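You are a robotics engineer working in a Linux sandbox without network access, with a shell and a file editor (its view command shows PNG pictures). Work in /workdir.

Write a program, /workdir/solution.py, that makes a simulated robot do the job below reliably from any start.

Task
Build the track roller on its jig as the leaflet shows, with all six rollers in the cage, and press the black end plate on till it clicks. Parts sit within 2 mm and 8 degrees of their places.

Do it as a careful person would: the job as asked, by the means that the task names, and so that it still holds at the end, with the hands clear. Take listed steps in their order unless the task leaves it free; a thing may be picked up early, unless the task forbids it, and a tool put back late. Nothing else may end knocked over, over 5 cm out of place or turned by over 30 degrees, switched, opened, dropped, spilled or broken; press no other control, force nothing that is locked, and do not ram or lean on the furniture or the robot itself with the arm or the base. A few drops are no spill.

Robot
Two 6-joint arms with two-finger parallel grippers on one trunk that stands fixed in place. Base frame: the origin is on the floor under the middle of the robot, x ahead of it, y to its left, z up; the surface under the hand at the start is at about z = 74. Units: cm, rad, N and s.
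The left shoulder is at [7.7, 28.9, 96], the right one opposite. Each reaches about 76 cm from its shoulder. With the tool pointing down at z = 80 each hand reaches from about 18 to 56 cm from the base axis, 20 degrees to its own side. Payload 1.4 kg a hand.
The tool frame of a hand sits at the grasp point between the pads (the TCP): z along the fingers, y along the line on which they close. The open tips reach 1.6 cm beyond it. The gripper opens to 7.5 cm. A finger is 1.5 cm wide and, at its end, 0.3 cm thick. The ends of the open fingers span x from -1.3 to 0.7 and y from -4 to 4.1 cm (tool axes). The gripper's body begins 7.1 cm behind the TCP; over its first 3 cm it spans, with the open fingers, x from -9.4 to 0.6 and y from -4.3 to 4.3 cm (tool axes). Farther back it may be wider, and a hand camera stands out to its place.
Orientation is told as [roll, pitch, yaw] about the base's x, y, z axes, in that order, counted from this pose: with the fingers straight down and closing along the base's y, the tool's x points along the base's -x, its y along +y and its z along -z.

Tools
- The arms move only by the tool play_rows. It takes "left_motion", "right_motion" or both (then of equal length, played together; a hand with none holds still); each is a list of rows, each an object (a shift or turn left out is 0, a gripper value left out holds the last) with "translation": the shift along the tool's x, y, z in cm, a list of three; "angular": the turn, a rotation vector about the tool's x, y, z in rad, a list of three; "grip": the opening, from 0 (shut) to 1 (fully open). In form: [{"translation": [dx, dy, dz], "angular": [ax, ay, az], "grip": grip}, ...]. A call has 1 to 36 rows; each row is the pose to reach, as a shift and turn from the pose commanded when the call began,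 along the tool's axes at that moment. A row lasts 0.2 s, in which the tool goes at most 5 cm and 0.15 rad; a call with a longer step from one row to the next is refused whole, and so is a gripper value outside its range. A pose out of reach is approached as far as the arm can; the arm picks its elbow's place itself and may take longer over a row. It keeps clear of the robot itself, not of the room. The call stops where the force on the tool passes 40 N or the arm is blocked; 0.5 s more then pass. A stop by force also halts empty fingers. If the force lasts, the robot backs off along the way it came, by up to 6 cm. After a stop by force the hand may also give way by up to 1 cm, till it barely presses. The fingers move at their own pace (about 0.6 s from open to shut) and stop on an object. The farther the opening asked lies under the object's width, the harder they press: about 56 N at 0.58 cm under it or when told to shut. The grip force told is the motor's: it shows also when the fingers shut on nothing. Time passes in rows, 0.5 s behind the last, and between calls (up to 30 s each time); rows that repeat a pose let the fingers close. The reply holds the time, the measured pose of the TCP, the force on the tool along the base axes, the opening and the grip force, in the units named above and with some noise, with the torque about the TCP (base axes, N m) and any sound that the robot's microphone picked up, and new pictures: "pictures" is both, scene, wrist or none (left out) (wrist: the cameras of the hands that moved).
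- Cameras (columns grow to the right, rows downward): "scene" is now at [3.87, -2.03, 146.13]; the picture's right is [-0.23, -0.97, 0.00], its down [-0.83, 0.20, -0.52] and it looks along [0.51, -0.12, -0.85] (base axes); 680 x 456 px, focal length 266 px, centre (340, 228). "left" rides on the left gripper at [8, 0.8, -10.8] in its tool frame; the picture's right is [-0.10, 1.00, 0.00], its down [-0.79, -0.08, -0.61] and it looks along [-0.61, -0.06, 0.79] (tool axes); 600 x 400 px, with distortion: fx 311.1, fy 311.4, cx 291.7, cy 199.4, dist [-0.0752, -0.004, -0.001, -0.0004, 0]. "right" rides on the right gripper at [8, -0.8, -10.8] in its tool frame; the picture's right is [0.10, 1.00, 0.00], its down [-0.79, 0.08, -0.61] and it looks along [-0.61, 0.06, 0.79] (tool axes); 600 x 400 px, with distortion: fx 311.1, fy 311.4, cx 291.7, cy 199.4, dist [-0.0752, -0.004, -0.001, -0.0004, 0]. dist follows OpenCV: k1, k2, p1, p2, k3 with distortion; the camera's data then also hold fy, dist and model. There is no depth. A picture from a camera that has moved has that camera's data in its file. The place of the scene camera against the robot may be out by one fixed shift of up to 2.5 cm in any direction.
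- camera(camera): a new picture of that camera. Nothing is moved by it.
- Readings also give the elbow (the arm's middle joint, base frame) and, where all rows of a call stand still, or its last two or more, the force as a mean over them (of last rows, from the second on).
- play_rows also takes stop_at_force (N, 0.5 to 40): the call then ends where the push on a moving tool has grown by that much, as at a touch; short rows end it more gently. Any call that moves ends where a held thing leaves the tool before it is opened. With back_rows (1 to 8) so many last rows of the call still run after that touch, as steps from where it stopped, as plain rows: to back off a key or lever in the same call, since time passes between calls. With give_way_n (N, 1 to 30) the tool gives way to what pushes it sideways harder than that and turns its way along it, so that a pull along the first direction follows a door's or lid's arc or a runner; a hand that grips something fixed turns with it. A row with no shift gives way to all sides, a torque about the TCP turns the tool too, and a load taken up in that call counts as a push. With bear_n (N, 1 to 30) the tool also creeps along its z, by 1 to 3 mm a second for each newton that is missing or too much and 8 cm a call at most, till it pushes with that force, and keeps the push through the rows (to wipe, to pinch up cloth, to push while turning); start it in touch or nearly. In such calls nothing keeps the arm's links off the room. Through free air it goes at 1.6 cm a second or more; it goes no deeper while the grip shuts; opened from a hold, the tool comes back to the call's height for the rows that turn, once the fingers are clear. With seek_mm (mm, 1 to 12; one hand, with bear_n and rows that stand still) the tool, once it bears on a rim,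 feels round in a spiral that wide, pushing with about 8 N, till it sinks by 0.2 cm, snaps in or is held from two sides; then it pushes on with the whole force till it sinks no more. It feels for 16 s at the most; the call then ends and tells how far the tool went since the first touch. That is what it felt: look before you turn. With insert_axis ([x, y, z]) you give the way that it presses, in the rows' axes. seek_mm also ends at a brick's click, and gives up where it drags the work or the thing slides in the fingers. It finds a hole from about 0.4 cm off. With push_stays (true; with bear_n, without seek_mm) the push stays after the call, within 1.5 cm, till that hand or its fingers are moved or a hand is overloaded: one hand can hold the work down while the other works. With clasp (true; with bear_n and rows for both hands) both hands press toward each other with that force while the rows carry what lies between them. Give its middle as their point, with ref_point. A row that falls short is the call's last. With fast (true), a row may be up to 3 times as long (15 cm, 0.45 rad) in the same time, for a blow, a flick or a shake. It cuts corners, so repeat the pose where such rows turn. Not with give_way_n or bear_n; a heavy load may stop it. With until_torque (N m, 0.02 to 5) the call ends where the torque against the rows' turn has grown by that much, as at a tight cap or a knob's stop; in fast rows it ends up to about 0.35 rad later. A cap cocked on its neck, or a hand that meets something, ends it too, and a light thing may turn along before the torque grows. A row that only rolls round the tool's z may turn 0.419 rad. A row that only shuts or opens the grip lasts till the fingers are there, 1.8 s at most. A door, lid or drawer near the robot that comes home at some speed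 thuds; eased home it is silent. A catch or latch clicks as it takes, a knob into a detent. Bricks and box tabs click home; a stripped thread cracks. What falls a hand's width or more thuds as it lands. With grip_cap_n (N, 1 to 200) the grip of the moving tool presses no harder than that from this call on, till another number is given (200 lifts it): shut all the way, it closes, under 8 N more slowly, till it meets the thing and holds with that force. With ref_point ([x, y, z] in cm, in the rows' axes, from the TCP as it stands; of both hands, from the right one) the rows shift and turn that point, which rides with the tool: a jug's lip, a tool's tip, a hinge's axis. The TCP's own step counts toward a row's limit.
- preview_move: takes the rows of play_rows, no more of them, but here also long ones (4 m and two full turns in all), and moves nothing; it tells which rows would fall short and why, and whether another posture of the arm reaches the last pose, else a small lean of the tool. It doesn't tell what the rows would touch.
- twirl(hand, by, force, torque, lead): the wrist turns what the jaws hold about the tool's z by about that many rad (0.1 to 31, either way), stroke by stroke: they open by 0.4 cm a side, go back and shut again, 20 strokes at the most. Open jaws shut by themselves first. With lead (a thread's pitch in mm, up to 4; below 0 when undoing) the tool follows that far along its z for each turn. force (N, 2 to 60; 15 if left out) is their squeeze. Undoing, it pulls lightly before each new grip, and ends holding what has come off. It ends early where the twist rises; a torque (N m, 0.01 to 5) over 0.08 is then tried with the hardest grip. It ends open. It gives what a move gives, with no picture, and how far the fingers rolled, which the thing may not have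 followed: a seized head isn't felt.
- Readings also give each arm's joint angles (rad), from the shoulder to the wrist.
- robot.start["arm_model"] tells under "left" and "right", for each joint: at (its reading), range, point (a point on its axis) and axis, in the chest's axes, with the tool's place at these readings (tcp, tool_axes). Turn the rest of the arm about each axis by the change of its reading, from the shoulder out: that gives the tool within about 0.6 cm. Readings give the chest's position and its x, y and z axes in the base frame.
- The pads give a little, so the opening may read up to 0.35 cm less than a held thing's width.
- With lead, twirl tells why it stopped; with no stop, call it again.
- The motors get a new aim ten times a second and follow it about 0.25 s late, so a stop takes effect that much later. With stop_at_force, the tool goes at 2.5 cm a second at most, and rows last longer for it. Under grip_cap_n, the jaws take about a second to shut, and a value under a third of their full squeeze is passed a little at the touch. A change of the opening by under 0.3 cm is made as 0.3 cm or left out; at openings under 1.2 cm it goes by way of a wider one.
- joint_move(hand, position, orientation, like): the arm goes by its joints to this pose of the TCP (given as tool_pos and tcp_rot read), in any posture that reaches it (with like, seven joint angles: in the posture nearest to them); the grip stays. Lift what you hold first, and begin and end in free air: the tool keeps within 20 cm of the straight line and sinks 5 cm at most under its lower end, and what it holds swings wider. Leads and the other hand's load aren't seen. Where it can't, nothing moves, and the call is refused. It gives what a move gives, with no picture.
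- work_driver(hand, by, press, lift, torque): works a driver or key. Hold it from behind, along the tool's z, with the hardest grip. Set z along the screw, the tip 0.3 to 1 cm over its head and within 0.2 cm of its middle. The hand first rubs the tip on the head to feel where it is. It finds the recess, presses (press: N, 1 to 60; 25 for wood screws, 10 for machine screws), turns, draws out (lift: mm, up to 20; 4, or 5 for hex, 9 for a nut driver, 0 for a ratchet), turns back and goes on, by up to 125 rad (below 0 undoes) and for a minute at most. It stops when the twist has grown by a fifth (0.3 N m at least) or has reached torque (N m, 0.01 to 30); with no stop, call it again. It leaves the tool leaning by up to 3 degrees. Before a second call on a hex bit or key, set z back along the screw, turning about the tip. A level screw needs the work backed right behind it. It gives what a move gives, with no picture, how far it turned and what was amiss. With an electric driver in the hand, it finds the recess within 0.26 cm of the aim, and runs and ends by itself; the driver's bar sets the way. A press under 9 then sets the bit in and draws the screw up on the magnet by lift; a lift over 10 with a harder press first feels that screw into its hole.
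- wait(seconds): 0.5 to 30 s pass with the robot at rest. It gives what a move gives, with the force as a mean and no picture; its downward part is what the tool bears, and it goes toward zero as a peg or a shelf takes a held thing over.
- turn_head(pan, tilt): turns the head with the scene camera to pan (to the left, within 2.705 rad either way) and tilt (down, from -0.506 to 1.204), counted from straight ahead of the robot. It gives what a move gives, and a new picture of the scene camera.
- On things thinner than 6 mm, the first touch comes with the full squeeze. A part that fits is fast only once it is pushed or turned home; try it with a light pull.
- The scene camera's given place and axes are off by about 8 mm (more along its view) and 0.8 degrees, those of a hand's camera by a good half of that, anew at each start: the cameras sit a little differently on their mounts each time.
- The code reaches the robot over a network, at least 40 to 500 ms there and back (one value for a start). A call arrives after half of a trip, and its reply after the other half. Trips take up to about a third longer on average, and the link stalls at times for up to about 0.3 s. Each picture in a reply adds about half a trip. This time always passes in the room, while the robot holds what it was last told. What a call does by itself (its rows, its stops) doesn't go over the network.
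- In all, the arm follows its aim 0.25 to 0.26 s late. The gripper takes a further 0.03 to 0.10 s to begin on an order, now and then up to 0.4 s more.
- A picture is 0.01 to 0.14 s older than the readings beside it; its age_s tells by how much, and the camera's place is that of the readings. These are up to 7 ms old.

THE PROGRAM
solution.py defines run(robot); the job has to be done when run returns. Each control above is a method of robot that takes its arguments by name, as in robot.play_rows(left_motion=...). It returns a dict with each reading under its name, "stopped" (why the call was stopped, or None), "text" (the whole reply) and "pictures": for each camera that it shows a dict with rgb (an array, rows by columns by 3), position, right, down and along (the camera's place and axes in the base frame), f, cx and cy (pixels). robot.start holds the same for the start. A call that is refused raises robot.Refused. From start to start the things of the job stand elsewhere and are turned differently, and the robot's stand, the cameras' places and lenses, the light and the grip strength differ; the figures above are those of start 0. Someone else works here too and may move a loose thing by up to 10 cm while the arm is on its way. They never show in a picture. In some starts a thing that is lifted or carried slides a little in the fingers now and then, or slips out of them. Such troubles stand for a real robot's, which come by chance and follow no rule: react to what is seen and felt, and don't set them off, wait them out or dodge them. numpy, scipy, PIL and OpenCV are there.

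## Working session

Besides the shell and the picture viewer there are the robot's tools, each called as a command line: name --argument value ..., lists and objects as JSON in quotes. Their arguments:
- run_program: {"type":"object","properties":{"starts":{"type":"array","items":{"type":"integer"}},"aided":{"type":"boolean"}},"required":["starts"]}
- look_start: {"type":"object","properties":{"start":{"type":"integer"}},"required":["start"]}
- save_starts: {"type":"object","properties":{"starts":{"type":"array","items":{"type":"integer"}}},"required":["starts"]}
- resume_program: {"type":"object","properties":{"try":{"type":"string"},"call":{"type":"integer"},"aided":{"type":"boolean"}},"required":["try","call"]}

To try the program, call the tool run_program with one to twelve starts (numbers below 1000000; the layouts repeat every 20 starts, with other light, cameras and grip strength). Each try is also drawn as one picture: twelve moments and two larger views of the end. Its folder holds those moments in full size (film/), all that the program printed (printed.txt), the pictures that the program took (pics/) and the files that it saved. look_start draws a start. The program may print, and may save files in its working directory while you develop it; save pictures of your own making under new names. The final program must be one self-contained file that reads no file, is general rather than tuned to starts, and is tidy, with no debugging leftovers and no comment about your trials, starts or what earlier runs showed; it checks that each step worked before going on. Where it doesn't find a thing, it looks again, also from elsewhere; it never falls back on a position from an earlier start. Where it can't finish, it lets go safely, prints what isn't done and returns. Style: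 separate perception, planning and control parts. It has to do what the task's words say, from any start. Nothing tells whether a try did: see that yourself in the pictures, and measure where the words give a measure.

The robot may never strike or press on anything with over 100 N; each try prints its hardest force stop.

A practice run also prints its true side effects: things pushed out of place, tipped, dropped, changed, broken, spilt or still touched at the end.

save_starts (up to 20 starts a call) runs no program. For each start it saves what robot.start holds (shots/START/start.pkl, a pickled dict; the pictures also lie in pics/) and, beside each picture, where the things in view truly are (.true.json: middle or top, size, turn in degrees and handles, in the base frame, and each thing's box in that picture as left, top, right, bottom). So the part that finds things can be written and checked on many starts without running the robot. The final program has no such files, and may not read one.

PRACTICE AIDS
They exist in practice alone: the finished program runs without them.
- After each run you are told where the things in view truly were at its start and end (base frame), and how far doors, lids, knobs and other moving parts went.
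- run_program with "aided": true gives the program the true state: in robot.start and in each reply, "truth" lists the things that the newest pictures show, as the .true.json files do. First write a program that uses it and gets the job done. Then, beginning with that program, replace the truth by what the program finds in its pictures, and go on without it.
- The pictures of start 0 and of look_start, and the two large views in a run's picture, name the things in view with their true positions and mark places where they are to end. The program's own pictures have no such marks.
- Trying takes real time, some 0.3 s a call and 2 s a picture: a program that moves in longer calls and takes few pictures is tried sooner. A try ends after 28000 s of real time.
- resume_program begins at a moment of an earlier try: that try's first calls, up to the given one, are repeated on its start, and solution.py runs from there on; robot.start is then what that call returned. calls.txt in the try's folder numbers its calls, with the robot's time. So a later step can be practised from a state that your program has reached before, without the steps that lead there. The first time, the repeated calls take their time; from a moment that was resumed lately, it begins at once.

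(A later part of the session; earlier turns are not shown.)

```bash
cd /workdir && cat src/e1_survey.py src/e2_close.py
```

```text
# ======================================================================================
# Perception: the bench
# ======================================================================================


class TopView:
    """Views of the bench, laid onto a grid at any height and blended."""

    def __init__(self, views, middle, reach, cell=0.2):
        self.views, self.grid, self.layers = views, Grid(middle, reach, cell), {}

    def layer(self, feature, height):
        if (feature, height) not in self.layers:
            total = count = 0
            for view in self.views:
                pixels = view.pixels(self.grid.points(TABLE + height))
                shown = view.shows(pixels) * view.sample(view.unblocked, pixels)
                total, count = total + shown * view.sample(getattr(view, feature), pixels), count + shown
            self.layers[feature, height] = total / np.maximum(count, 1)
        return self.layers[feature, height]

    def in_plain_view(self, margin):
        """The cells that, with a margin round them, show in one of the views."""
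        shown = np.zeros(self.grid.xy.shape[:2], bool)
        for view in self.views:
            pixels = view.pixels(self.grid.points(TABLE + 1))
            shown |= view.shows(pixels) & (view.sample(view.unblocked, pixels) > 0.5)
        return ndimage.distance_transform_edt(shown) * self.grid.cell > margin

    def ring(self, feature, height, inner, outer, arc=(-np.pi, np.pi)):
        """For each cell, the feature's mean over a ring round it, or over an arc of that."""
        def shape(x, y):
            radius, angle = np.hypot(x, y), np.arctan2(y, x)
            return (radius >= inner) & (radius <= outer) & (angle >= arc[0]) & (angle <= arc[1])
        return self.grid.mean_over(self.layer(feature, height), shape, outer)

    def all_round(self, *ring):
        """Like ring, but of its faintest sixth."""
        return np.min([self.ring(*ring, (start, start + np.pi / 3))
                       for start in np.arange(-3, 3) * np.pi / 3], axis=0)

    def lone_disc(self, height):
        """For each cell, how much it looks like a roller's top with no more steel round it."""
        return self.ring("mirror", height, 0, 0.45) - 2 * self.ring("mirror", height, 0.85, 1.25)

    def likeness(self, kind):
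        """For each cell, how much it looks as if such a part stood on the table there."""
        ring, all_round = self.ring, self.all_round
        if kind is ROLLER:
            return ring("steel", 2.0, 0, 0.45) * ramp(-ring("foreign", 2.0, 1.1, 1.7), -0.5, -0.1)
        alone = ramp(-ring("foreign", 0.7, 3.5, 4.3), -0.75, -0.35)
        if kind is CAGE:
            return alone * ramp(all_round("brass", 0.8, 1.2, 2.2) - ring("brass", 0.8, 3, 4) / 2, 0, 0.35)
        if kind is TYRE:
            return alone * all_round("steel", 2.35, 2.45, 2.85) * ramp(-ring("steel", 2.35, 0, 2), -0.8, -0.3)
        white_ring = ramp(ring("shade", 0.8, 2.0, 2.4) - ring("shade", 0.8, 1.45, 1.75), 0.15, 0.45)
        if kind is RACE:
            return alone * all_round("steel", 0.5, 1.8, 2.4) * (1 - ndimage.maximum_filter(white_ring, 5))
        return (alone * white_ring * ramp(all_round("shade", 0.8, 2.0, 2.4), 0.1, 0.45)
                * ramp(ring("steel", 0.8, 1.2, 2.3), 0.25, 0.55))

    def peaks(self, kind, scores, least, height=0.0):
        """The things that the scores point at, the best first."""
        tops = (scores >= ndimage.maximum_filter(scores, 7)) & (scores > least)
        things = []
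        for score, xy in sorted(zip(scores[tops], self.grid.xy[tops]), key=lambda top: -top[0]):
            if all(apart(xy, thing.foot) > 2 * kind.radius for thing in things):
                things.append(Thing(kind, upright(np.r_[xy, TABLE + height]), float(score)))
        return things


BLOCK_HALF, BLOCK_HEIGHT = (4.0, 5.8), 1.2
BLOCK_HOLES = np.array([(x, y, 0) for x in (-2.1, 2.1) for y in (-4.0, 0, 4.0)])


def spot_block(above):
    """The pose of the wooden block, known by its six holes, or None."""
    darker = above.ring("shade", BLOCK_HEIGHT, 0, 0.5) - above.ring("shade", BLOCK_HEIGHT, 0.9, 1.4)
    filled = above.ring("steel", BLOCK_HEIGHT + 1, 0, 0.5)
    holes = np.maximum(ramp(darker, 0, 0.4), filled) * (1 - above.ring("foreign", BLOCK_HEIGHT, 0.9, 2.5)) ** 3
    best = (0.2, None)
    for yaw in np.radians(np.arange(-90, 90, 3)):
        marks = np.sort([np.roll(holes, -np.rint(hole[:2] / above.grid.cell).astype(int), (0, 1))
                         for hole in carry(turn(2, yaw), BLOCK_HOLES)], axis=0)[:4].mean(0)
        cell = np.unravel_index(np.argmax(marks), marks.shape)
        if marks[cell] > best[0]:
            best = (marks[cell], upright(np.r_[above.grid.xy[cell], TABLE], yaw))
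    return best[1]


def spot_fallen_roller(view, point):
    """The pose of a roller that lies on its side near point, or None: a steel oblong."""
    above = TopView([view], point, 3.0, 0.05)
    steel = ndimage.binary_opening(above.layer("steel", point[2] - TABLE + 1.05) > 0.5, iterations=3)
    patches, count = ndimage.label(steel)
    for cells in sorted((above.grid.xy[patches == index + 1] for index in range(count)),
                        key=lambda cells: apart(cells.mean(0), point))[:1]:
        spreads, ways = np.linalg.eigh(np.cov(cells.T))
        breadth, length = np.sqrt(12 * spreads)
        if 1.5 < length < 2.6 and 0.45 < breadth < min(1.25, length / 1.55):
            across = ways[:, 0]
            to_eye = unit(view.eye - point)[:2] @ across
            middle = cells.mean(0) - 0.2 * to_eye * across
            return upright(np.r_[middle, point[2]], np.arctan2(ways[1, 1], ways[0, 1]))
    return None


@dataclass
class Solid:
    """An upright prism that stands on a rectangle widened by radius. Where a touch from
    above does no harm, the room over it counts several times."""

    pose: np.ndarray
    half: tuple
    radius: float
    top: float
    over: float = 1.0

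    def beyond(self, points):
        return beyond_box(carry(invert(self.pose), points), self.half) - self.radius

    def distance(self, points):
        return np.maximum(self.beyond(points), self.over * (points[..., 2] - self.top))


def overlap(one, other):
    return apart(one.foot, other.foot) < one.kind.radius + other.kind.radius - 0.3


class Bench:
    """What is known of the bench: the jig, the block, the parts, and what else is there.

    refuted: suspects that a close look didn't bear out, each with the camera's place.
    failures: the spots of parts that couldn't be taken, once for each attempt.
    """

    BAY = 25.0

    def __init__(self, view, jig):
        self.jig, self.loose, self.built, self.refuted, self.failures = jig, [], [], [], []
        above = TopView([view], (44, 0), 48)
        self.grid = above.grid
        cells = self.grid.points(TABLE)
        hidden = cells[..., 0] < PLATFORM + 6
        foreign = above.layer("foreign", 0) * (apart(cells, self.axis) > 9)
        bulk = self.grid.mean_over(foreign, lambda x, y: np.hypot(x, y) < 4.5, 4.5) > 0.72
        self.scenery = (self.distance_to(bulk) < 2.8) & ~hidden
        self.block = spot_block(TopView([view], self.axis, 26))
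        self.survey(above)
        self.heights = self.other_heights(above, (foreign > 0.5) & ~hidden)

    @property
    def axis(self):
        return place_of(self.jig)

    def beyond_block(self, points):
        if self.block is None:
            return np.full(np.shape(points)[:-1], np.inf)
        return beyond_box(carry(invert(self.block), points), BLOCK_HALF)

    def ground(self, point):
        """The point dropped onto what carries a part there: jig plate, block or table."""
        on_plate = beyond_box(carry(invert(self.jig), point), PLATE_HALF) < 0.2
        height = PLATE_TOP if on_plate else TABLE + BLOCK_HEIGHT * (self.beyond_block(point) < 0)
        return np.r_[point[:2], height]

    def distance_to(self, cells):
        return ndimage.distance_transform_edt(~cells) * self.grid.cell

    def other_heights(self, above, foreign):
        """How high things may stand that are no part of the job. Leaflets lean back."""
        cells = self.grid.points(TABLE)
        for thing in (thing for kind in PARTS for thing in self.likeliest(kind)):
            foreign &= apart(cells, thing.foot) > thing.kind.radius + 0.5 + 0.9 * thing.kind.height
        foreign = ndimage.binary_opening(foreign, iterations=2)
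        pale = above.layer("steel", 0) * (above.layer("shade", 0) < -0.1)
        paper = self.scenery & (self.grid.mean_over(pale, lambda x, y: np.hypot(x, y) < 4, 4) > 0.2)
        slope = 2.2 * self.distance_to(~(self.scenery | foreign))
        others = foreign & (self.distance_to(paper) > 2)
        return np.where(self.distance_to(others) < 0.8, 6.0, 0) + np.minimum(slope, 27) * (
            (self.distance_to(paper) <= 2) & (foreign | self.scenery))

    def survey(self, above):
        """Notes what looks like a part on the table."""
        cells = above.grid.points(TABLE)
        plausible = (~self.grid.lookup(self.scenery, cells) & (cells[..., 0] > PLATFORM)
                     & (beyond_box(carry(invert(self.jig), cells), PLATE_HALF) > 0.5) & above.in_plain_view(1.2))
        for kind in filter(self.missing, PARTS):
            for thing in above.peaks(kind, above.likeness(kind) * plausible, 0.3):
                self.suspect(thing)

    def review(self, view, point):
        """Takes in a close view of a point's surroundings. Rollers suspected on bare wood go."""
        above = TopView([view], point, 16)
        bare = above.in_plain_view(1.2) & (ndimage.maximum_filter(above.ring("mirror", 2.0, 0, 0.45), 9) < 0.2)
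        self.loose = [thing for thing in self.loose if thing.sure or thing.kind is not ROLLER
                      or apart(thing.foot, point) > 9 or not above.grid.lookup(bare, thing.foot)]
        self.survey(above)

    def survey_jig(self, views):
        """Notes the rollers on and close to the jig, whose tops agree in many views."""
        above = TopView(views, self.axis, 10.0, 0.1)
        local = carry(invert(self.jig), above.grid.points(TABLE))
        beyond = beyond_box(local, PLATE_HALF)
        on_plate = ((beyond < 0.2) & (apart(local, 0 * Z) > (3.4 if self.built else 2.6))
                    & (apart(np.abs(local), WASHER) > 1.0))
        beside = (beyond > 0.4) & (beyond < 3.0)
        for kind, height, top, plausible in ((ROLLER, PLATE_TOP - TABLE, 2.8, on_plate),
                                             (ROLLER, 0, 2.0, beside), (FALLEN_ROLLER, 0, 1.0, beside)):
            scores = above.ring("steel", top, 0, 0.4) - above.ring("steel", top, 0.9, 1.3)
            for thing in above.peaks(kind, scores * plausible, 0.45, height):
                if kind is ROLLER:
                    thing.score, thing.sure = 1.0, True
                    self.loose = [other for other in self.loose
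                                  if other.part is not ROLLER or apart(other.foot, thing.foot) > 1.1]
                if not any(overlap(thing, other) and self.credit(other) > 0.5 for other in self.loose):
                    self.loose.append(thing)

    def suspect(self, thing):
        """Notes a thing, unless its spot is known to be taken or it has been noted before."""
        rivals = [other for other in self.loose
                  if overlap(thing, other) and (other.sure or other.part is thing.part)]
        if not any(other.sure or other.score > thing.score for other in rivals):
            self.loose = [other for other in self.loose if other not in rivals] + [thing]

    def credit(self, thing):
        """How likely a noted thing is to be the part that it looks like."""
        credit = 0.8 ** sum(apart(foot, thing.foot) < 1.5 for foot in self.failures)
        if thing.sure:
            return credit
        outdone = any(other.claim > thing.claim and overlap(thing, other) for other in self.loose)
        astray = ramp(abs(carry(invert(self.jig), thing.foot)[1]), self.BAY, self.BAY + 3)
        return (credit * thing.score * 0.6 ** len(self.vain_looks(thing)) * (1 - 0.5 * astray)
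                * (0.3 if outdone else 1) * (0.45 if self.beyond_block(thing.foot) < 1.0 else 1))

    def vain_looks(self, thing):
        """From where such a thing has been looked for at its spot, in vain."""
        return [eye for other, eye in self.refuted
                if other.part is thing.part and apart(other.foot, thing.foot) < 1.5]

    def missing(self, kind):
        """How many parts of the kind the work on the jig still lacks."""
        return (6 if kind is ROLLER else 1) - sum(thing.kind is kind for thing in self.built)

    def likeliest(self, kind):
        """The loose things most likely to be the missing parts of the kind."""
        things = [thing for thing in self.loose if thing.part is kind]
        return sorted(things, key=self.credit, reverse=True)[:self.missing(kind)]

    def seats(self, kind):
        """The poses on the jig that wait for a part of the kind."""
        if kind is not ROLLER:
            return [self.jig @ upright(kind.seat * Z, np.pi / 6)]
        cage = next(thing for thing in self.built if thing.kind is CAGE)
        pockets = [upright(self.axis + ROLLER.seat * Z, heading_of(cage.pose) + k * np.pi / 3)
                   @ shift(PITCH_RADIUS * X) for k in range(6)]
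        return [pocket for pocket in pockets if all(
            thing.kind is not ROLLER or apart(thing.foot, place_of(pocket)) > 0.8 for thing in self.built)]

    def confirm(self, thing):
        """Takes a part as found by a close look, in place of whatever was suspected there."""
        self.loose = [other for other in self.loose if not overlap(thing, other)] + [thing]
        shadow = thing.kind.radius + 1.5 + 0.9 * thing.kind.height
        self.heights[(apart(self.grid.xy, thing.foot) < shadow) & ~self.scenery] = 0

    def build_in(self, thing):
        """Takes a part as seated on the jig."""
        foot = np.r_[(thing.foot if thing.kind is ROLLER else self.axis)[:2], TABLE + thing.kind.seat]
        self.built.append(Thing(thing.kind, upright(foot, heading_of(thing.pose)), sure=True))
        self.loose = [other for other in self.loose
                      if self.missing(other.part) and apart(other.foot, self.axis) > 3]

    def obstacles(self):
        """The loose things that are likely to be real."""
        likely = [thing for kind in PARTS for thing in self.likeliest(kind)]
        return [thing for thing in self.loose if thing.sure or thing in likely or self.credit(thing) > 0.7]

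    def solids(self, without=None):
        """What stands in a hand's way, other than the heights and the thing left out."""
        solids = [Solid(self.jig, PLATE_HALF, 0.05, PLATE_TOP + 0.4),
                  Solid(self.jig, (0, 0), 2.2, TABLE + 2.0), Solid(self.jig, (0, 0), 0.5, TABLE + 3.9)]
        if self.block is not None:
            solids.append(Solid(self.block, BLOCK_HALF, 0.3, TABLE + BLOCK_HEIGHT))
        for thing in self.built + self.obstacles():
            if thing is not without:
                margin, over = (0, 4) if thing in self.built else (0.25, 1)
                solids += [Solid(thing.pose, (0, 0), outer + margin, thing.foot[2] + top, over)
                           for _, outer, _, top in thing.kind.body]
        return solids

# ======================================================================================
# Perception: close looks
# ======================================================================================

LEAST_SUPPORT = {RACE: 0.45, CAGE: 0.35, TYRE: 0.35, ROLLER: 0.3, END_PLATE: 0.6}


def bodies(things, drift=np.eye(4)):
    return [tubes(drift @ thing.pose, thing.kind.body) for thing in things]


def fit_part(view, kind, guess, spread, reach=0.0, heights=(0.0,), blockers=()):
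    fitter = OutlineFitter(view, kind.outline, kind.core, blockers)
    return fitter.fit(guess, spread, reach, heights, (3, 2, 2, 2))


def locate(view, kind, guess, blockers=(), turns=(0.0,)):
    """Fits a part that stands near guess, starting from each of the turns."""
    spread = [0.8, 0.8, 0.01, 0.003, 0.003, 0.1 if kind is CAGE else 1e-4]
    fit = max((fit_part(view, kind, guess @ turn(2, angle), spread, 0.8, blockers=blockers)
               for angle in turns), key=lambda fit: fit.support)
    dbg('locate', kind.name, fit.support, fit.seen, 10 * step_between(guess, fit.pose)[:3], fits=[(kind.name, fit.pose)]) #dbg
    return Fit(upright(place_of(fit.pose), heading_of(fit.pose)), fit.support, fit.seen)


def shows_part(fit, kind, share=1.0):
    return fit.support > share * LEAST_SUPPORT[kind] and fit.seen > 0.3


def recognise(view, bench, thing, reach):
    """The part, exactly placed, if the view shows it within reach of where it was; or None."""
    kind = thing.part
    above = TopView([view], thing.foot, reach + 5, 0.1 if kind is ROLLER else 0.2)
    scores = above.likeness(kind)
    if kind is ROLLER:
        discs = above.lone_disc(thing.foot[2] - TABLE + kind.height)
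        scores = np.maximum(scores, discs)
    peaks = above.peaks(kind, scores * (apart(above.grid.xy, thing.foot) < reach), 0.4)
    dbg('recognise', kind.name, thing.foot, thing.score, [(p.score, p.foot - thing.foot) for p in peaks]) #dbg
    if not peaks:
        return None
    foot = bench.ground(min(peaks, key=lambda peak: apart(peak.foot, thing.foot) - 3 * peak.score).foot)
    if kind is ROLLER:
        fallen = spot_fallen_roller(view, foot)
        if fallen is not None:
            return Thing(FALLEN_ROLLER, fallen, sure=True)
        if discs[apart(above.grid.xy, foot) < 0.5].max() < 0.4:
            return None
    fit = locate(view, kind, upright(foot), bodies(bench.built) + [tubes(bench.jig, JIG_BODY)],
                 np.radians([0, 15, 30, -15] if kind is CAGE else [0]))
    return Thing(kind, fit.pose, sure=True) if shows_part(fit, kind) else None


def relocate(view, bench, thing):
    """A known part's pose in the terms of the view, or None if it has gone. Where the view
    can't tell, the pose stands."""
    if not in_sight(view, thing.foot[None] + thing.kind.height * Z, view.blockers[1:])[0]:
        return thing.pose
    if thing.kind is FALLEN_ROLLER:
        pose = spot_fallen_roller(view, thing.foot)
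        if pose is None or apart(place_of(pose), thing.foot) > 0.8:
            return None
        return pose @ turn(2, np.pi * ((invert(thing.pose) @ pose)[0, 0] < 0))
    fit = locate(view, thing.kind, thing.pose, bodies(bench.built))
    return fit.pose if shows_part(fit, thing.kind, 0.75) else None


def triangulate(view, seen, known):
    """A part seen at a slant lies somewhere along the line of sight. Slides it along that
    line, by a share, toward where it is known to stand."""
    sight = carry(seen, Z) - view.eye
    sight = sight / sight[2]
    gap = np.clip((place_of(known) - place_of(seen))[:2] @ sight[:2], -0.5, 0.5)
    return shift(gap / (1.0 + sight[:2] @ sight[:2]) * sight) @ seen


def sight_jig(view, bench, blockers=()):
    """How the jig shows in a close view; None if it doesn't."""
    fit = OutlineFitter(view, jig_outline, JIG_BODY, bodies(bench.built) + list(blockers)).fit(
        bench.jig, [0.25, 0.25, 0.2, 0.01, 0.01, 0.01], 0.5, windows=(4, 3, 2, 2))
    dbg(fits=[('jig', fit.pose)]) #dbg
    if fit.seen > 0.3: dbg('jig', fit.support, fit.seen, step_between(bench.jig, fit.pose) * [10, 10, 10, 57, 57, 57]) #dbg
    return fit if fit.support > 0.55 and fit.seen > 0.3 else None


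def sight_load(view, kind, guess, loose, blockers=()):
    """Fits the held part. loose: it may have slid between the fingers since guess."""
    swing = 0.01 if kind is ROLLER else 0.03
    spread = [0.3, 0.04, 0.15, 0.006, swing, 0.02 if kind is CAGE else 1e-4] if loose else [
        0.15, 0.06, 0.02, 0.004, 0.004, 0.03 if kind is CAGE else 1e-4]
    fit = fit_part(view, kind, guess, spread, 0.25, blockers=blockers)
    dbg('load', fit.support, fit.seen, step_between(guess, fit.pose) * [10, 10, 10, 57, 57, 57], fits=[(kind.name, fit.pose)]) #dbg
    return fit


def sight_tyre(view, jig, blockers):
    """How far the seated tyre lies off the jig's axis."""
    seat = jig @ shift(TYRE.seat * Z)
    fit = fit_part(view, TYRE, seat, [0.1, 0.1, 0.01, 0.002, 0.002, 1e-4], 0.2, blockers=blockers)
    dbg('gap', fit.support, 10 * (place_of(fit.pose) - place_of(seat)), fits=[('tyre', fit.pose)]) #dbg
    return (place_of(fit.pose) - place_of(seat)) * shows_part(fit, TYRE)


def sight_work(view, bench, kind, seats):
    """The part that a steep view, tied to the jig, shows at or over one of the seats; or None."""
    spread = [0.1, 0.1, 0.2, 0.03, 0.03, 0.1 if kind is CAGE else 1e-4]
    best, found = LEAST_SUPPORT[kind], None
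    for seat in seats:
        for height in np.array([0, 0.6, 1.0]) * (kind.entry - kind.seat):
            fit = fit_part(view, kind, seat @ shift(height * Z), spread, 0.2,
                           blockers=bodies(thing for thing in bench.built if thing.kind is not ROLLER))
            top = view.pixels(carry(fit.pose, Grid((0, 0), 0.3, 0.1).points(kind.height)))
            solid = kind is not ROLLER or view.sample(view.steel, top).mean() > 0.5
            if solid: dbg('work', kind.name, height, fit.support, fit.seen, step_between(seat, fit.pose) * [10, 10, 10, 57, 57, 57]) #dbg
            worth = fit.support - 0.12 * (height > 0)
            if solid and fit.seen > 0.3 and worth > best:
                best, found = worth, Thing(kind, fit.pose, sure=True)
    if found: dbg(fits=[(kind.name, found.pose)]) #dbg
    return found


def is_seated(thing, seats):
    """Whether a part on the jig is down on one of the seats, as near as a view can tell."""
    seat = min(seats, key=lambda seat: apart(place_of(seat), thing.foot))
    turned = thing.kind is CAGE and abs(wrap(heading_of(invert(seat) @ thing.pose), np.pi / 3)) > 0.11
    proud = thing.foot[2] - seat[2, 3] > 0.6
    return not (turned or proud or apart(place_of(seat), thing.foot) > 0.35)
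```

```bash
cd /workdir && cat src/f_plan.py src/g_arm.py dev.py
```

```text
# ======================================================================================
# Planning
# ======================================================================================

TILTS = np.radians([-24, -12, 0, 8, 15, 22, 29, 36, 43, 50])
RIGHTING_TILTS = np.radians([(-25, 50), (-21, 53), (-17, 55)])
RISE = 2.5
PRESS_OPENING = 3.0


def hand_points(opening):
    """Points on the skin of the hand, in the tool's frame, densest at the fingertips."""
    points = []
    for z in (TIP, 1.3, 1.0, 0.6, 0.1, -0.5, -1.2, -2.0, -2.7, -3.8, -4.7, -6.0):
        xs = np.linspace(finger_back(z), TIP_FRONT, 4 if z > 0 else 6)
        points += [(x, side * (opening / 2 + depth), z) for x in xs for side in (1, -1)
                   for depth in (0, finger_thickness(z))]
    points += [(x, y, -7.1) for x in (-9.4, -6, -3, TIP_FRONT) for y in (-4.4, -2, 0, 2, 4.4)]
    points += [(x, y, z) for x, z in ((4, -10.1), (8, -10.1), (10.1, -12.2), (9, -15))
               for y in (-2.9, 0, 2.9)]
    points += [(-4.4 + 3.5 * x, 3.5 * y, z) for x, y, _ in spoke(np.arange(8) * np.pi / 4)
               for z in (-13, -18, -23)]
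    return np.array(points)


def skin(opening, load=None):
    """Points on the hand and round the part it holds, in the tool's frame."""
    if load is None:
        return hand_points(opening)
    rim = load.kind.radius * spoke(np.arange(8) * np.pi / 4)
    return np.vstack([hand_points(opening), carry(load.pose, rim)])


def stand_off(model, tool, points):
    """How far the tool has to move out to pass the platform on its way up or down."""
    spots = model.on_base(tool[None], points)
    return float(np.max((PLATFORM + 2.3 - spots[..., 0])[spots[..., 2] < PLATFORM_TOP + 0.5], initial=0))


def grasp_pose(kind, foot, yaw, tilt):
    """The tool pose(s) that hold a part whose underside is at foot."""
    yaw, tilt = np.broadcast_arrays(yaw, tilt)
    pad = 0.35 + 0 * tilt if kind is FALLEN_ROLLER else 0.05 + 0.2 * np.clip(tilt / 0.5, -1, 1)
    ahead = TIP * np.sin(tilt) - pad * np.cos(tilt)
    below = TIP * np.cos(tilt) + np.maximum(TIP_FRONT * np.sin(tilt), TIP_BACK * np.sin(tilt))
    return hand_pose(foot - ahead[..., None] * spoke(yaw) + (kind.grip_height + below)[..., None] * Z,
                     yaw, tilt)


def grasp_yaws(kind, pose):
    """The turns of the hand at which the fingers may take a part."""
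    if kind.facets:
        return heading_of(pose) + np.arange(kind.facets) * 2 * np.pi / kind.facets
    return np.radians(np.arange(0, 360, 10))


@dataclass
class Move:
    """A way to take a thing and put it down: the arm, its yaw and tilt at either end, and
    where the part is to be."""

    cost: float
    side: str = None
    take: tuple = None
    put: tuple = None
    goal: np.ndarray = None


class Planner:
    """Chooses arms, grasps and paths that keep clear of the bench's things. It shuns poses
    like those in failures."""

    TOO_COSTLY = 12.0

    def __init__(self, bench, models):
        self.bench, self.models = bench, models
        self.failures = {side: [] for side in models}

    def reach_cost(self, side, tools, rise):
        model = self.models[side]
        angles = model.angles(np.stack([tools, shift(rise * Z) @ tools]))
        slack = model.kin.slack(angles).min(0)
        return np.where(slack > 0.035, 2 * np.exp(-np.abs(slack) / 0.12) + 0.5 * angles[0, :, 4] ** 2, np.inf)

    def clearance(self, side, tools, points, without=None):
        """How far the points keep from known solids, and how far above unknown things.
        The robot itself insists on a gap at the platform."""
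        spots = carried(tools, points)
        room = np.where(points[:, 2] < -3, spots[..., 2] - TABLE - 0.5, 9).min(1)
        for solid in self.bench.solids(without):
            near = solid.beyond(place_of(tools)) < 18
            if near.any():
                room[near] = np.minimum(room[near], solid.distance(spots[near]).min(1))
        for height in (0, 2.2):
            true, reckoned = off_platform(self.models[side].on_base(shift(height * Z) @ tools, points))
            gap = np.where(points[:, 2] < -4, 1.5, 0.9)
            room = np.minimum(room, np.minimum(true - 0.4, reckoned - gap).min(1))
        heights = self.bench.grid.lookup(self.bench.heights, spots)
        return room, np.where(heights > 0, spots[..., 2] - TABLE - heights, 9).min(1)

    def sight_cost(self, side, tools, point, without=None):
        """Above zero where something stands between the camera and the point."""
        model = self.models[side]
        rays = point + (place_of(tools @ model.mount())[:, None] - point) * np.linspace(0.1, 1, 25)[:, None]
        room = np.min([solid.distance(rays) for solid in self.bench.solids(without)]
                      + [off_platform(rays - model.errors[12:15]) - 0.5], axis=0)
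        return ramp(-room.min(1), -1.0, 0.0)

    def cost(self, side, tools, opening, without=None, rise=6.0):
        """How awkward each pose is for an arm; infinite where it can't be taken."""
        costs = self.reach_cost(side, tools, rise)
        able = np.isfinite(costs)
        if able.any():
            room, headroom = self.clearance(side, tools[able], hand_points(opening), without)
            cramped = 0.8 / (np.clip(room, 0, 2) + 0.1) + 2 * np.maximum(1.5 - headroom, 0)
            costs[able] += np.where((room > 0.12) & (headroom > -3.5), cramped, np.inf)
        for failed in self.failures[side]:
            alike = np.einsum("nij,ij->n", tools[:, :3, :3], failed[:3, :3]) > 1 + 2 * np.cos(0.4)
            costs += 2.0 * (alike & (apart(place_of(tools), place_of(failed)) < 3.5))
        return costs

    def grasp_costs(self, side, kind, pose, tilts, opening, without=None):
        """For each tilt, the least cost of holding a part at pose, and the yaw for it."""
        yaws = grasp_yaws(kind, pose)
        tools = grasp_pose(kind, place_of(pose), yaws, tilts[:, None]).reshape(-1, 4, 4)
        costs = self.cost(side, tools, opening, without)
        raised = shift(2 * Z) @ tools
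        costs += 2 * self.sight_cost(side, raised, place_of(pose) + (kind.height + 1) * Z, without)
        if apart(place_of(pose), self.bench.axis) < 3:
            jig = invert(raised @ self.models[side].mount()) @ self.bench.jig
            costs += 3 * ramp(-jig[:, 1, 3] / jig[:, 2, 3], 0.38, 0.6)
        costs = costs.reshape(len(tilts), -1)
        return costs.min(1), yaws[costs.argmin(1)]

    def mounting(self, thing, last_side=None):
        """The best move of a part onto the jig. A roller is best seen with the hand upright."""
        kind = thing.kind
        if kind is FALLEN_ROLLER:
            return Move(np.inf)
        goals = [seat @ shift(kind.fall * Z) for seat in self.bench.seats(kind)]
        dislike = np.where(TILTS < 0.55, 3 * np.tan(0.6 + np.clip(TILTS, 0, 0.55)) - 2, np.inf)
        return self.transfer(thing, goals, last_side, dislike if kind is ROLLER else 0)

    def transfer(self, thing, goals, last_side=None, dislike=0):
        """The best move of a thing to one of the goal poses. dislike: a cost for each tilt."""
        best, kind = Move(np.inf), thing.kind
        for side in self.models:
            take, take_yaws = self.grasp_costs(side, kind, thing.pose, TILTS, kind.opening, thing)
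            take += 4 * (TILTS - 0.1) ** 2 + dislike + 0.5 * (side != last_side)
            for goal in goals if np.isfinite(take).any() else ():
                put, put_yaws = self.grasp_costs(side, kind, goal, TILTS, release_opening(kind), thing)
                k = np.argmin(take + put)
                if take[k] + put[k] < best.cost:
                    best = Move(take[k] + put[k], side, (take_yaws[k], TILTS[k]), (put_yaws[k], TILTS[k]), goal)
        return best

    def righting(self, thing):
        """The best move that stands a fallen roller up, by tilting the hand that holds it."""
        best, (first, last) = Move(np.inf), RIGHTING_TILTS.T
        yaws = np.radians(np.arange(0, 360, 15))
        for side in self.models:
            take, take_yaws = self.grasp_costs(side, FALLEN_ROLLER, thing.pose, first, ROLLER.opening, thing)
            for k in np.flatnonzero(np.isfinite(take)):
                for spot in self.free_spots(thing, 16):
                    tools = righted_pose(first[k], spot, yaws, last[k])
                    put = self.cost(side, tools, ROLLER.opening, thing) + 0.03 * apart(spot, thing.foot)
                    if take[k] + put.min() < best.cost:
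                        best = Move(take[k] + put.min(), side, (take_yaws[k], first[k]),
                                    (yaws[put.argmin()], last[k]), upright(spot))
        return best

    def free_spots(self, thing, count):
        """Places on the bare table, within easy reach, with the most room round them."""
        bench = self.bench
        cells = bench.grid.points(TABLE)[::8, ::8]
        room = np.min([bench.distance_to((bench.heights > 0) | bench.scenery)[::8, ::8]]
                      + [solid.beyond(cells) for solid in bench.solids(thing)], axis=0)
        reach = np.min([np.abs(apart(cells, model.kin.base) - 38) for model in self.models.values()], axis=0)
        fit = (room > thing.kind.radius + 2.5) & (cells[..., 0] > PLATFORM + 10) & (
            apart(cells, bench.axis) > 11) & (np.abs(carry(invert(bench.jig), cells)[..., 1]) < bench.BAY - 5)
        worth = np.minimum(room, 8) - 0.5 * np.maximum(reach - 4, 0) - 0.1 * apart(cells, thing.foot)
        spots = []
        for spot in cells[fit][np.argsort(-worth[fit])]:
            if len(spots) < count and all(apart(spot, other) > 4 for other in spots + [thing.foot]):
                spots.append(spot)
        return spots

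    def relay(self, thing, last_side=None):
        """The best move to a free spot, from where the next one will be easier."""
        goals = []
        for spot in self.free_spots(thing, 4):
            shoulder = min((model.kin.base for model in self.models.values()), key=lambda base: apart(base, spot))
            goals.append(upright(spot, np.arctan2(*(spot - shoulder)[1::-1])))
        return self.transfer(thing, goals, last_side)

    def unloading(self, side, thing, tilt):
        """The best move that puts a thing, already held at that tilt, on a free spot."""
        best = Move(np.inf)
        for spot in self.free_spots(thing, 16):
            goal = upright(spot, np.arctan2(*(spot - self.models[side].kin.base)[1::-1]))
            (cost,), (yaw,) = self.grasp_costs(side, thing.kind, goal, np.array([tilt]), thing.kind.opening)
            if cost < best.cost:
                best = Move(cost, side, (yaw, tilt), (yaw, tilt), goal)
        return best

    def pressing(self, last_side=None):
        """The arm and tool pose in which the fingertips stand on the seated end plate."""
        yaws = np.radians(np.arange(0, 360, 10))
        tools = hand_pose(self.bench.axis + (END_PLATE.seat + END_PLATE.height + TIP) * Z, yaws, 0 * yaws)
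        costs = {side: self.cost(side, shift(0.6 * Z) @ tools, PRESS_OPENING) + 0.5 * (side != last_side)
                 for side in self.models}
        return self.cheapest(dict.fromkeys(costs, tools), costs)

    @staticmethod
    def cheapest(tools, costs):
        """The arm and pose of the least cost; Nones if no arm can take any."""
        side = min(costs, key=lambda side: costs[side].min())
        return (side, tools[side][costs[side].argmin()]) if np.isfinite(costs[side].min()) else (None, None)

    def sweep(self):
        """Points whose close views cover the job's part of the bench, the nearest first."""
        points = carry(self.bench.jig, [(x, y, 0) for x in (-20, -7, 9) for y in (-17, 0, 17)])
        points[:, 0] = np.maximum(points[:, 0], PLATFORM + 5)
        return [point + 5 * Z for point in points]

    def aimed(self, side, point, yaws, tilts, aims):
        """Tool poses in which the point lies at aims, given in the camera's frame."""
        return hand_pose(point, yaws, tilts) @ shift(-carry(self.models[side].mount(), aims))

    def viewpoint(self, point, last_side=None, without=None, avoid=()):
        """The arm and tool pose for a steep, close look at point, unlike those in avoid."""
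        yaws, tilts, slopes, ranges = (values.ravel() for values in np.meshgrid(
            np.radians(np.arange(0, 360, 15)), np.radians(np.arange(-25, 51, 12.5)),
            (-0.3, -0.17), (17.5, 21, 25)))
        tools, costs = {}, {}
        for side, model in self.models.items():
            tools[side] = self.aimed(side, point, yaws, tilts, ranges[:, None] * (Z + np.outer(slopes, Y)))
            eyes = place_of(tools[side] @ model.mount())
            costs[side] = (self.cost(side, tools[side], FULL_OPENING, rise=RISE) + 0.15 * ranges
                           + 3 * apart(eyes, point) / np.maximum(eyes[:, 2] - point[2], 1)
                           + 8 * self.sight_cost(side, tools[side], point, without)
                           + sum(4 * ramp(-np.linalg.norm(eyes - eye, axis=1), -12, -4) for eye in avoid)
                           + 1.5 * (side != last_side))
        return self.cheapest(tools, costs)

    def tour(self, side, count, rng):
        """Tool poses from which the arm's camera sees the jig in many different ways."""
        yaws, tilts, across, down, ranges = rng.uniform(
            (-np.pi, -0.4, -0.35, -0.38, 18), (np.pi, 0.6, 0.35, -0.25, 27), (4000, 5)).T
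        aims = unit(np.c_[across, down, np.ones_like(down)]) * ranges[:, None]
        tools = self.aimed(side, self.bench.axis + Z, yaws, tilts, aims)
        tools = tools[self.reach_cost(side, tools, RISE) < 1.5]
        room, headroom = self.clearance(side, tools, hand_points(FULL_OPENING))
        tools = tools[(room > 3.0) & (headroom > 3.5) & (tools[:, 2, 3] > TABLE + 9)][:count]
        return tools[np.argsort(self.models[side].angles(tools)[:, 5])]

    def route(self, side, start, end, opening, load=None):
        """Joint rows from start to end, lifted over whatever is between. load: the part
        that rides with the tool."""
        model, bench = self.models[side], self.bench
        first, last = model.tool(start), model.tool(end)
        count = int(max(np.abs(end - start).max() / 0.07, 1.2 * np.linalg.norm(place_of(last - first)) / 2.2)) + 2
        angles = np.linspace(start, end, count)
        tools = np.array([model.tool(row) for row in angles])
        points = skin(opening, load)
        spots = carried(tools, points)
        tallest = max([kind.height for kind in PARTS if bench.missing(kind) - (load is not None and kind is load.kind)] + [2.0])
        roof = TABLE + np.maximum(bench.grid.lookup(ndimage.maximum_filter(bench.heights, 11), spots), tallest)
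        for solid in bench.solids():
            roof = np.where(solid.beyond(spots) < 2.0, np.maximum(roof, solid.top), roof)
        roof[model.on_base(tools, points)[..., 0].min(0) < PLATFORM + 1.9] = PLATFORM_TOP + 0.8
        needed = np.maximum(roof + (2.5 if load is None else 1.4) - spots[..., 2], 0).max(1)
        steps = np.abs(np.arange(count) - np.arange(count)[:, None])
        lifts = (needed - 1.0 * np.maximum(steps - 1, 0)).max(1)
        up, down = (np.arange(0, lifts[k], 1.0) for k in (0, -1))
        path = np.vstack([shift(np.outer(up, Z)) @ first, shift(np.outer(lifts, Z)) @ tools,
                          shift(np.outer(down[::-1], Z)) @ last])
        return list(np.clip(model.angles(path), *(model.kin.limits + [0.01, -0.01]).T))[1:]


def release_opening(kind):
    return kind.grip_width + 0.6 if kind is ROLLER else kind.opening


def righted_pose(first_tilt, spot, yaw, tilt):
    """The tool pose(s) in which a fallen roller, taken at first_tilt, stands on its edge at spot."""
    middle = carry(invert(grasp_pose(FALLEN_ROLLER, 0 * Z, 0.0, first_tilt)), ROLLER.radius * Z)
    lean = np.pi / 2 - (tilt - first_tilt)
    height = ROLLER.height / 2 * np.cos(lean) + ROLLER.radius * np.sin(lean)
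    return hand_pose(spot + height * Z + 0 * spoke(yaw), yaw, tilt) @ shift(-middle)

# ======================================================================================
# Control: one arm
# ======================================================================================


class Arm:
    """Moves one arm along joint paths and makes up for the friction in its joints.

    Each joint is commanded ahead by what it trails, and exact poses are always entered
    from the same side. What is left of the error goes into the believed command.
    """

    TRAIL = np.array([0.004, 0.020, 0.010, 0.008, 0.010, 0.014])
    SIDEWAYS = np.array([1.0, 0, 0, 0, 1.0, 1.0])
    WIND_UP = 0.018
    ROWS_A_CALL = 36

    def __init__(self, robot, side):
        self.robot, self.side = robot, side
        self.kin = Kinematics(robot.start, side)
        self.grip, self.clicks = 1.0, 0
        self.read(robot.start)
        self.forget_command()

    def read(self, reply):
        tool = shift(reply[self.side + "_tool_pos"])
        tool[:3, :3] = Rotation.from_euler("xyz", reply[self.side + "_tcp_rot"]).as_matrix()
        self.angles = self.kin.angles(tool @ FINGERS_DOWN)
        self.width = float(reply[self.side + "_width"])
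        self.clicks += any(sound in str(reply.get("heard")) for sound in ("snap", "click"))
        self.reply = reply

    def forget_command(self):
        """After a stop the command is unknown: take it to be where the arm is."""
        self.command, self.goal = self.angles.copy(), self.angles.copy()
        self.course = np.zeros(6)

    def send(self, steps, **options):
        rows = [{"translation": step[:3].tolist(), "angular": step[3:].tolist(), "grip": self.grip}
                for step in steps]
        self.read(self.robot.play_rows(**{self.side + "_motion": rows}, **options))

    def press(self, force, back):
        """Bears along the fingers till something clicks, then eases the command back till
        the tool has come away by back."""
        clicks = self.clicks
        for _ in range(2):
            self.send(np.zeros((25, 6)), bear_n=force)
            dbg('  bear', self.reply[self.side + '_contact_force'], self.reply[self.side + '_tool_pos'], self.reply.get('heard')) #dbg
            if self.clicks > clicks or self.reply["stopped"]:
                break
        pressed = self.kin.tool(self.angles)
        for _ in range(24):
            self.send(np.outer([0.4, 0.8, 1.2], np.r_[-Z, 0, 0, 0]))
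            if step_between(pressed, self.kin.tool(self.angles))[2] < -back:
                break
        dbg('  back', self.reply[self.side + '_contact_force'], self.reply[self.side + '_tool_pos']) #dbg
        self.forget_command()

    def play(self, commands, **options):
        """Plays rows of joint commands. Tells whether they ran to their end."""
        commands = [row for start, end in zip([self.command] + commands, commands)
                    for row in self.rows_between(start, end, 4.4, 0.135)]
        for first in range(0, len(commands), self.ROWS_A_CALL):
            part = commands[first:first + self.ROWS_A_CALL]
            start = self.kin.tool(self.command)
            self.send([step_between(start, pose) for pose in self.kin.tool(np.array(part))], **options)
            self.command = np.array(part[-1])
            short = "out of reach" in self.reply["text"] and np.abs(self.angles - self.command).max() > 0.06
            if self.reply["stopped"] or short:
                self.forget_command()
                return False
        return True

    def rows_between(self, start, end, pace, swing=0.075):
        """Joint rows from start to end, with at most pace cm and swing rad in each."""
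        step = step_between(self.kin.tool(start), self.kin.tool(end))
        count = max(np.linalg.norm(step[:3]) / pace, np.linalg.norm(step[3:]) / swing,
                    np.abs(end - start).max() / swing)
        return list(np.linspace(start, end, int(count) + 2)[1:])

    def follow(self, rows, learn=0.0, **options):
        """Goes through joint rows, and makes up for that share of the error at the end."""
        commands, run = [], np.zeros(6)
        for row in rows:
            move = row - self.goal
            course = np.where(np.abs(move) > 4e-4, np.sign(move), self.course)
            run = np.where(course == self.course, run, 0) + np.abs(move)
            self.goal, self.course = row, course
            commands.append(row + course * self.TRAIL)
        if not self.play(commands + commands[-1:], **options):
            return False
        self.command = self.command + np.where(run > 0.012, self.angles - self.goal, 0) * learn
        return True


class Mishap(Exception):
    """A step went wrong in a way that another attempt may mend."""


class Hand:
    """An arm together with its model: it goes to true poses, grips and looks."""

    def __init__(self, robot, side):
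        self.robot, self.side, self.arm = robot, side, Arm(robot, side)
        stated = stated_pose(robot.start["pictures"][side])
        self.model = ArmModel(self.arm.kin, invert(self.arm.kin.tool(self.arm.angles)) @ stated)
        self.rest = np.array([0.95 if side == "left" else -0.95, -0.15, 1.55, 1.6, 0, 0])
        self.load, self.errand = None, self.tool

    @property
    def tool(self):
        return self.model.tool(self.arm.angles)

    @property
    def aim(self):
        return self.model.tool(self.arm.goal)

    def angles(self, tools):
        return np.clip(self.model.angles(tools), *(self.arm.kin.limits + [0.005, -0.005]).T)

    def picture(self):
        self.arm.play([self.arm.command], pictures="wrist")
        return self.arm.reply["pictures"][self.side], self.arm.angles, self.arm.width

    def view(self, picture=None):
        picture, angles, width = picture or self.picture()
        dbg(pose=self.model.camera(angles), tool=self.model.tool(angles), width=width, load=self.load and (self.load.kind.name, self.load.pose)) #dbg
        return View(picture, self.model.camera(angles),
                    [hand_blocker(self.model.tool(angles), width + 0.1), self.model.in_platform])

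    @property
    def holds(self):
        return self.load is not None and self.arm.width > self.load.kind.grip_width - 0.6

    @property
    def carried(self):
        """The held part, where it now is in the room."""
        return Thing(self.load.kind, self.tool @ self.load.pose)

    def follow(self, rows, learn=1.0, **options):
        self.errand = self.model.tool(rows[-1])
        ran = self.arm.follow(rows, learn, **options)
        if self.load and not self.holds:
            raise Mishap(f"the {self.load.kind.name} left the fingers")
        if not ran:
            raise Mishap(f"the {self.side} arm was stopped: {self.arm.reply['stopped'] or 'out of reach'}")

    def line(self, start, end, pace):
        """Joint rows along the straight line between two sets of angles."""
        first = self.model.tool(start)
        step = step_between(first, self.model.tool(end))
        shares = np.linspace(0, 1, int(np.linalg.norm(step[:3]) / pace) + 2)[1:]
        rows = self.angles(np.array([first @ nudge(share * step) for share in shares]))
        rows += np.outer(shares, end - rows[-1]) + np.outer(1 - shares, start - self.angles(first))
        return list(np.where(Arm.SIDEWAYS, start + np.outer(shares, end - start), rows))

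    def above(self, angles, height=RISE):
        """The angles that lift the tool by height, slanting away from the platform if that
        is close. But for this, the joints that move the tool sideways stay as they are."""
        lifted = shift(height * Z) @ self.model.tool(angles)
        out = min(stand_off(self.model, lifted, skin(self.arm.width, self.load)), height)
        return self.angles(shift(out * X) @ lifted) + Arm.SIDEWAYS * (angles - self.angles(lifted))

    def rise(self, height):
        self.follow(self.line(self.arm.goal, self.above(self.arm.goal, max(height, 0)), 0.6), 0.0)

    def stroke(self, tool, pace=0.35):
        """Goes up or down to a pose, leaving alone the joints that move the tool sideways."""
        end = np.where(Arm.SIDEWAYS, self.arm.goal, self.angles(tool))
        self.follow(self.line(self.arm.goal, end, pace), 0.0)

    def enter(self, tool, learn=1.0):
        """Comes down to a nearby pose, with each joint arriving from its usual side."""
        end = self.angles(tool)
        top, wind_up = self.above(end), Arm.SIDEWAYS * Arm.WIND_UP
        below = place_of(tool)[2] + RISE - place_of(self.aim)[2]
        start = self.above(self.arm.goal, max(below - 1, 0))
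        self.follow(self.line(self.arm.goal, start, 0.8) + self.arm.rows_between(start, top - wind_up, 1.0)
                    + [top - share * wind_up for share in (1, 0.6, 0.25, 0)] + self.line(top, end, 0.4), learn)

    def settle(self, tool, tolerance=0.05):
        """Enters a pose over again until the motors read that the fingertips are there."""
        for attempt in range(5):
            self.enter(tool, 0.5 if attempt else 1.0)
            if apart(carry(self.tool, TIP * Z), carry(tool, TIP * Z)) < tolerance * (1 + attempt / 3):
                return

    def open(self, opening):
        self.load = None
        self.move_fingers(opening)

    def move_fingers(self, opening):
        self.arm.grip = opening / FULL_OPENING
        self.arm.play([self.arm.command] * 3)

import pickle, time, traceback
np.set_printoptions(precision=2,suppress=True,linewidth=170)
class Log:
    def __init__(s,robot):
        s.r=robot; s.start=robot.start; s.Refused=robot.Refused; s.n=0; s.log=[(0,'start',{},s.strip(robot.start))]; s.lines=[]
    def strip(s,d):
        d=dict(d); d['pictures']={c:{k:(cv2.imencode('.png',v,[cv2.IMWRITE_PNG_COMPRESSION,1])[1] if k=='rgb' else v) for k,v in p.items()} for c,p in (d.get('pictures') or {}).items()}; d['tag']=None; return d
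    def __getattr__(s,n):
        def f(*a,**kw):
            s.n+=1; d=getattr(s.r,n)(*a,**kw); s.log.append((s.n,n,kw,s.strip(d)))
            if d.get('stopped'): dbg('STOPPED',d['stopped'])
            return d
        return f
def fmt(a):
    if isinstance(a,(float,np.floating)): return '%.2f'%a
    if isinstance(a,(list,tuple)): return '['+' '.join(fmt(x) for x in a)+']'
    if isinstance(a,np.ndarray): return '['+' '.join('%.1f'%x for x in a.ravel())+']'
    return str(a)
def dbg(*a,**kw):
    d=LOG.log[-1][3]
    if 'fits' in kw: d.setdefault('fits',[]).extend(kw.pop('fits'))
    d.update(kw)
    if a: LOG.lines.append('%d '%LOG.n+' '.join(fmt(x) for x in a))
job_run=run
def run(robot):
    global LOG
    LOG=Log(robot)
    try: job_run(LOG)
    except Exception: dbg(traceback.format_exc()); print(traceback.format_exc()[-600:])
    finally:
        pickle.dump(LOG.log,open('log.pkl','wb')); open('dbg.txt','w').write('\n'.join(LOG.lines)+'\n')
```

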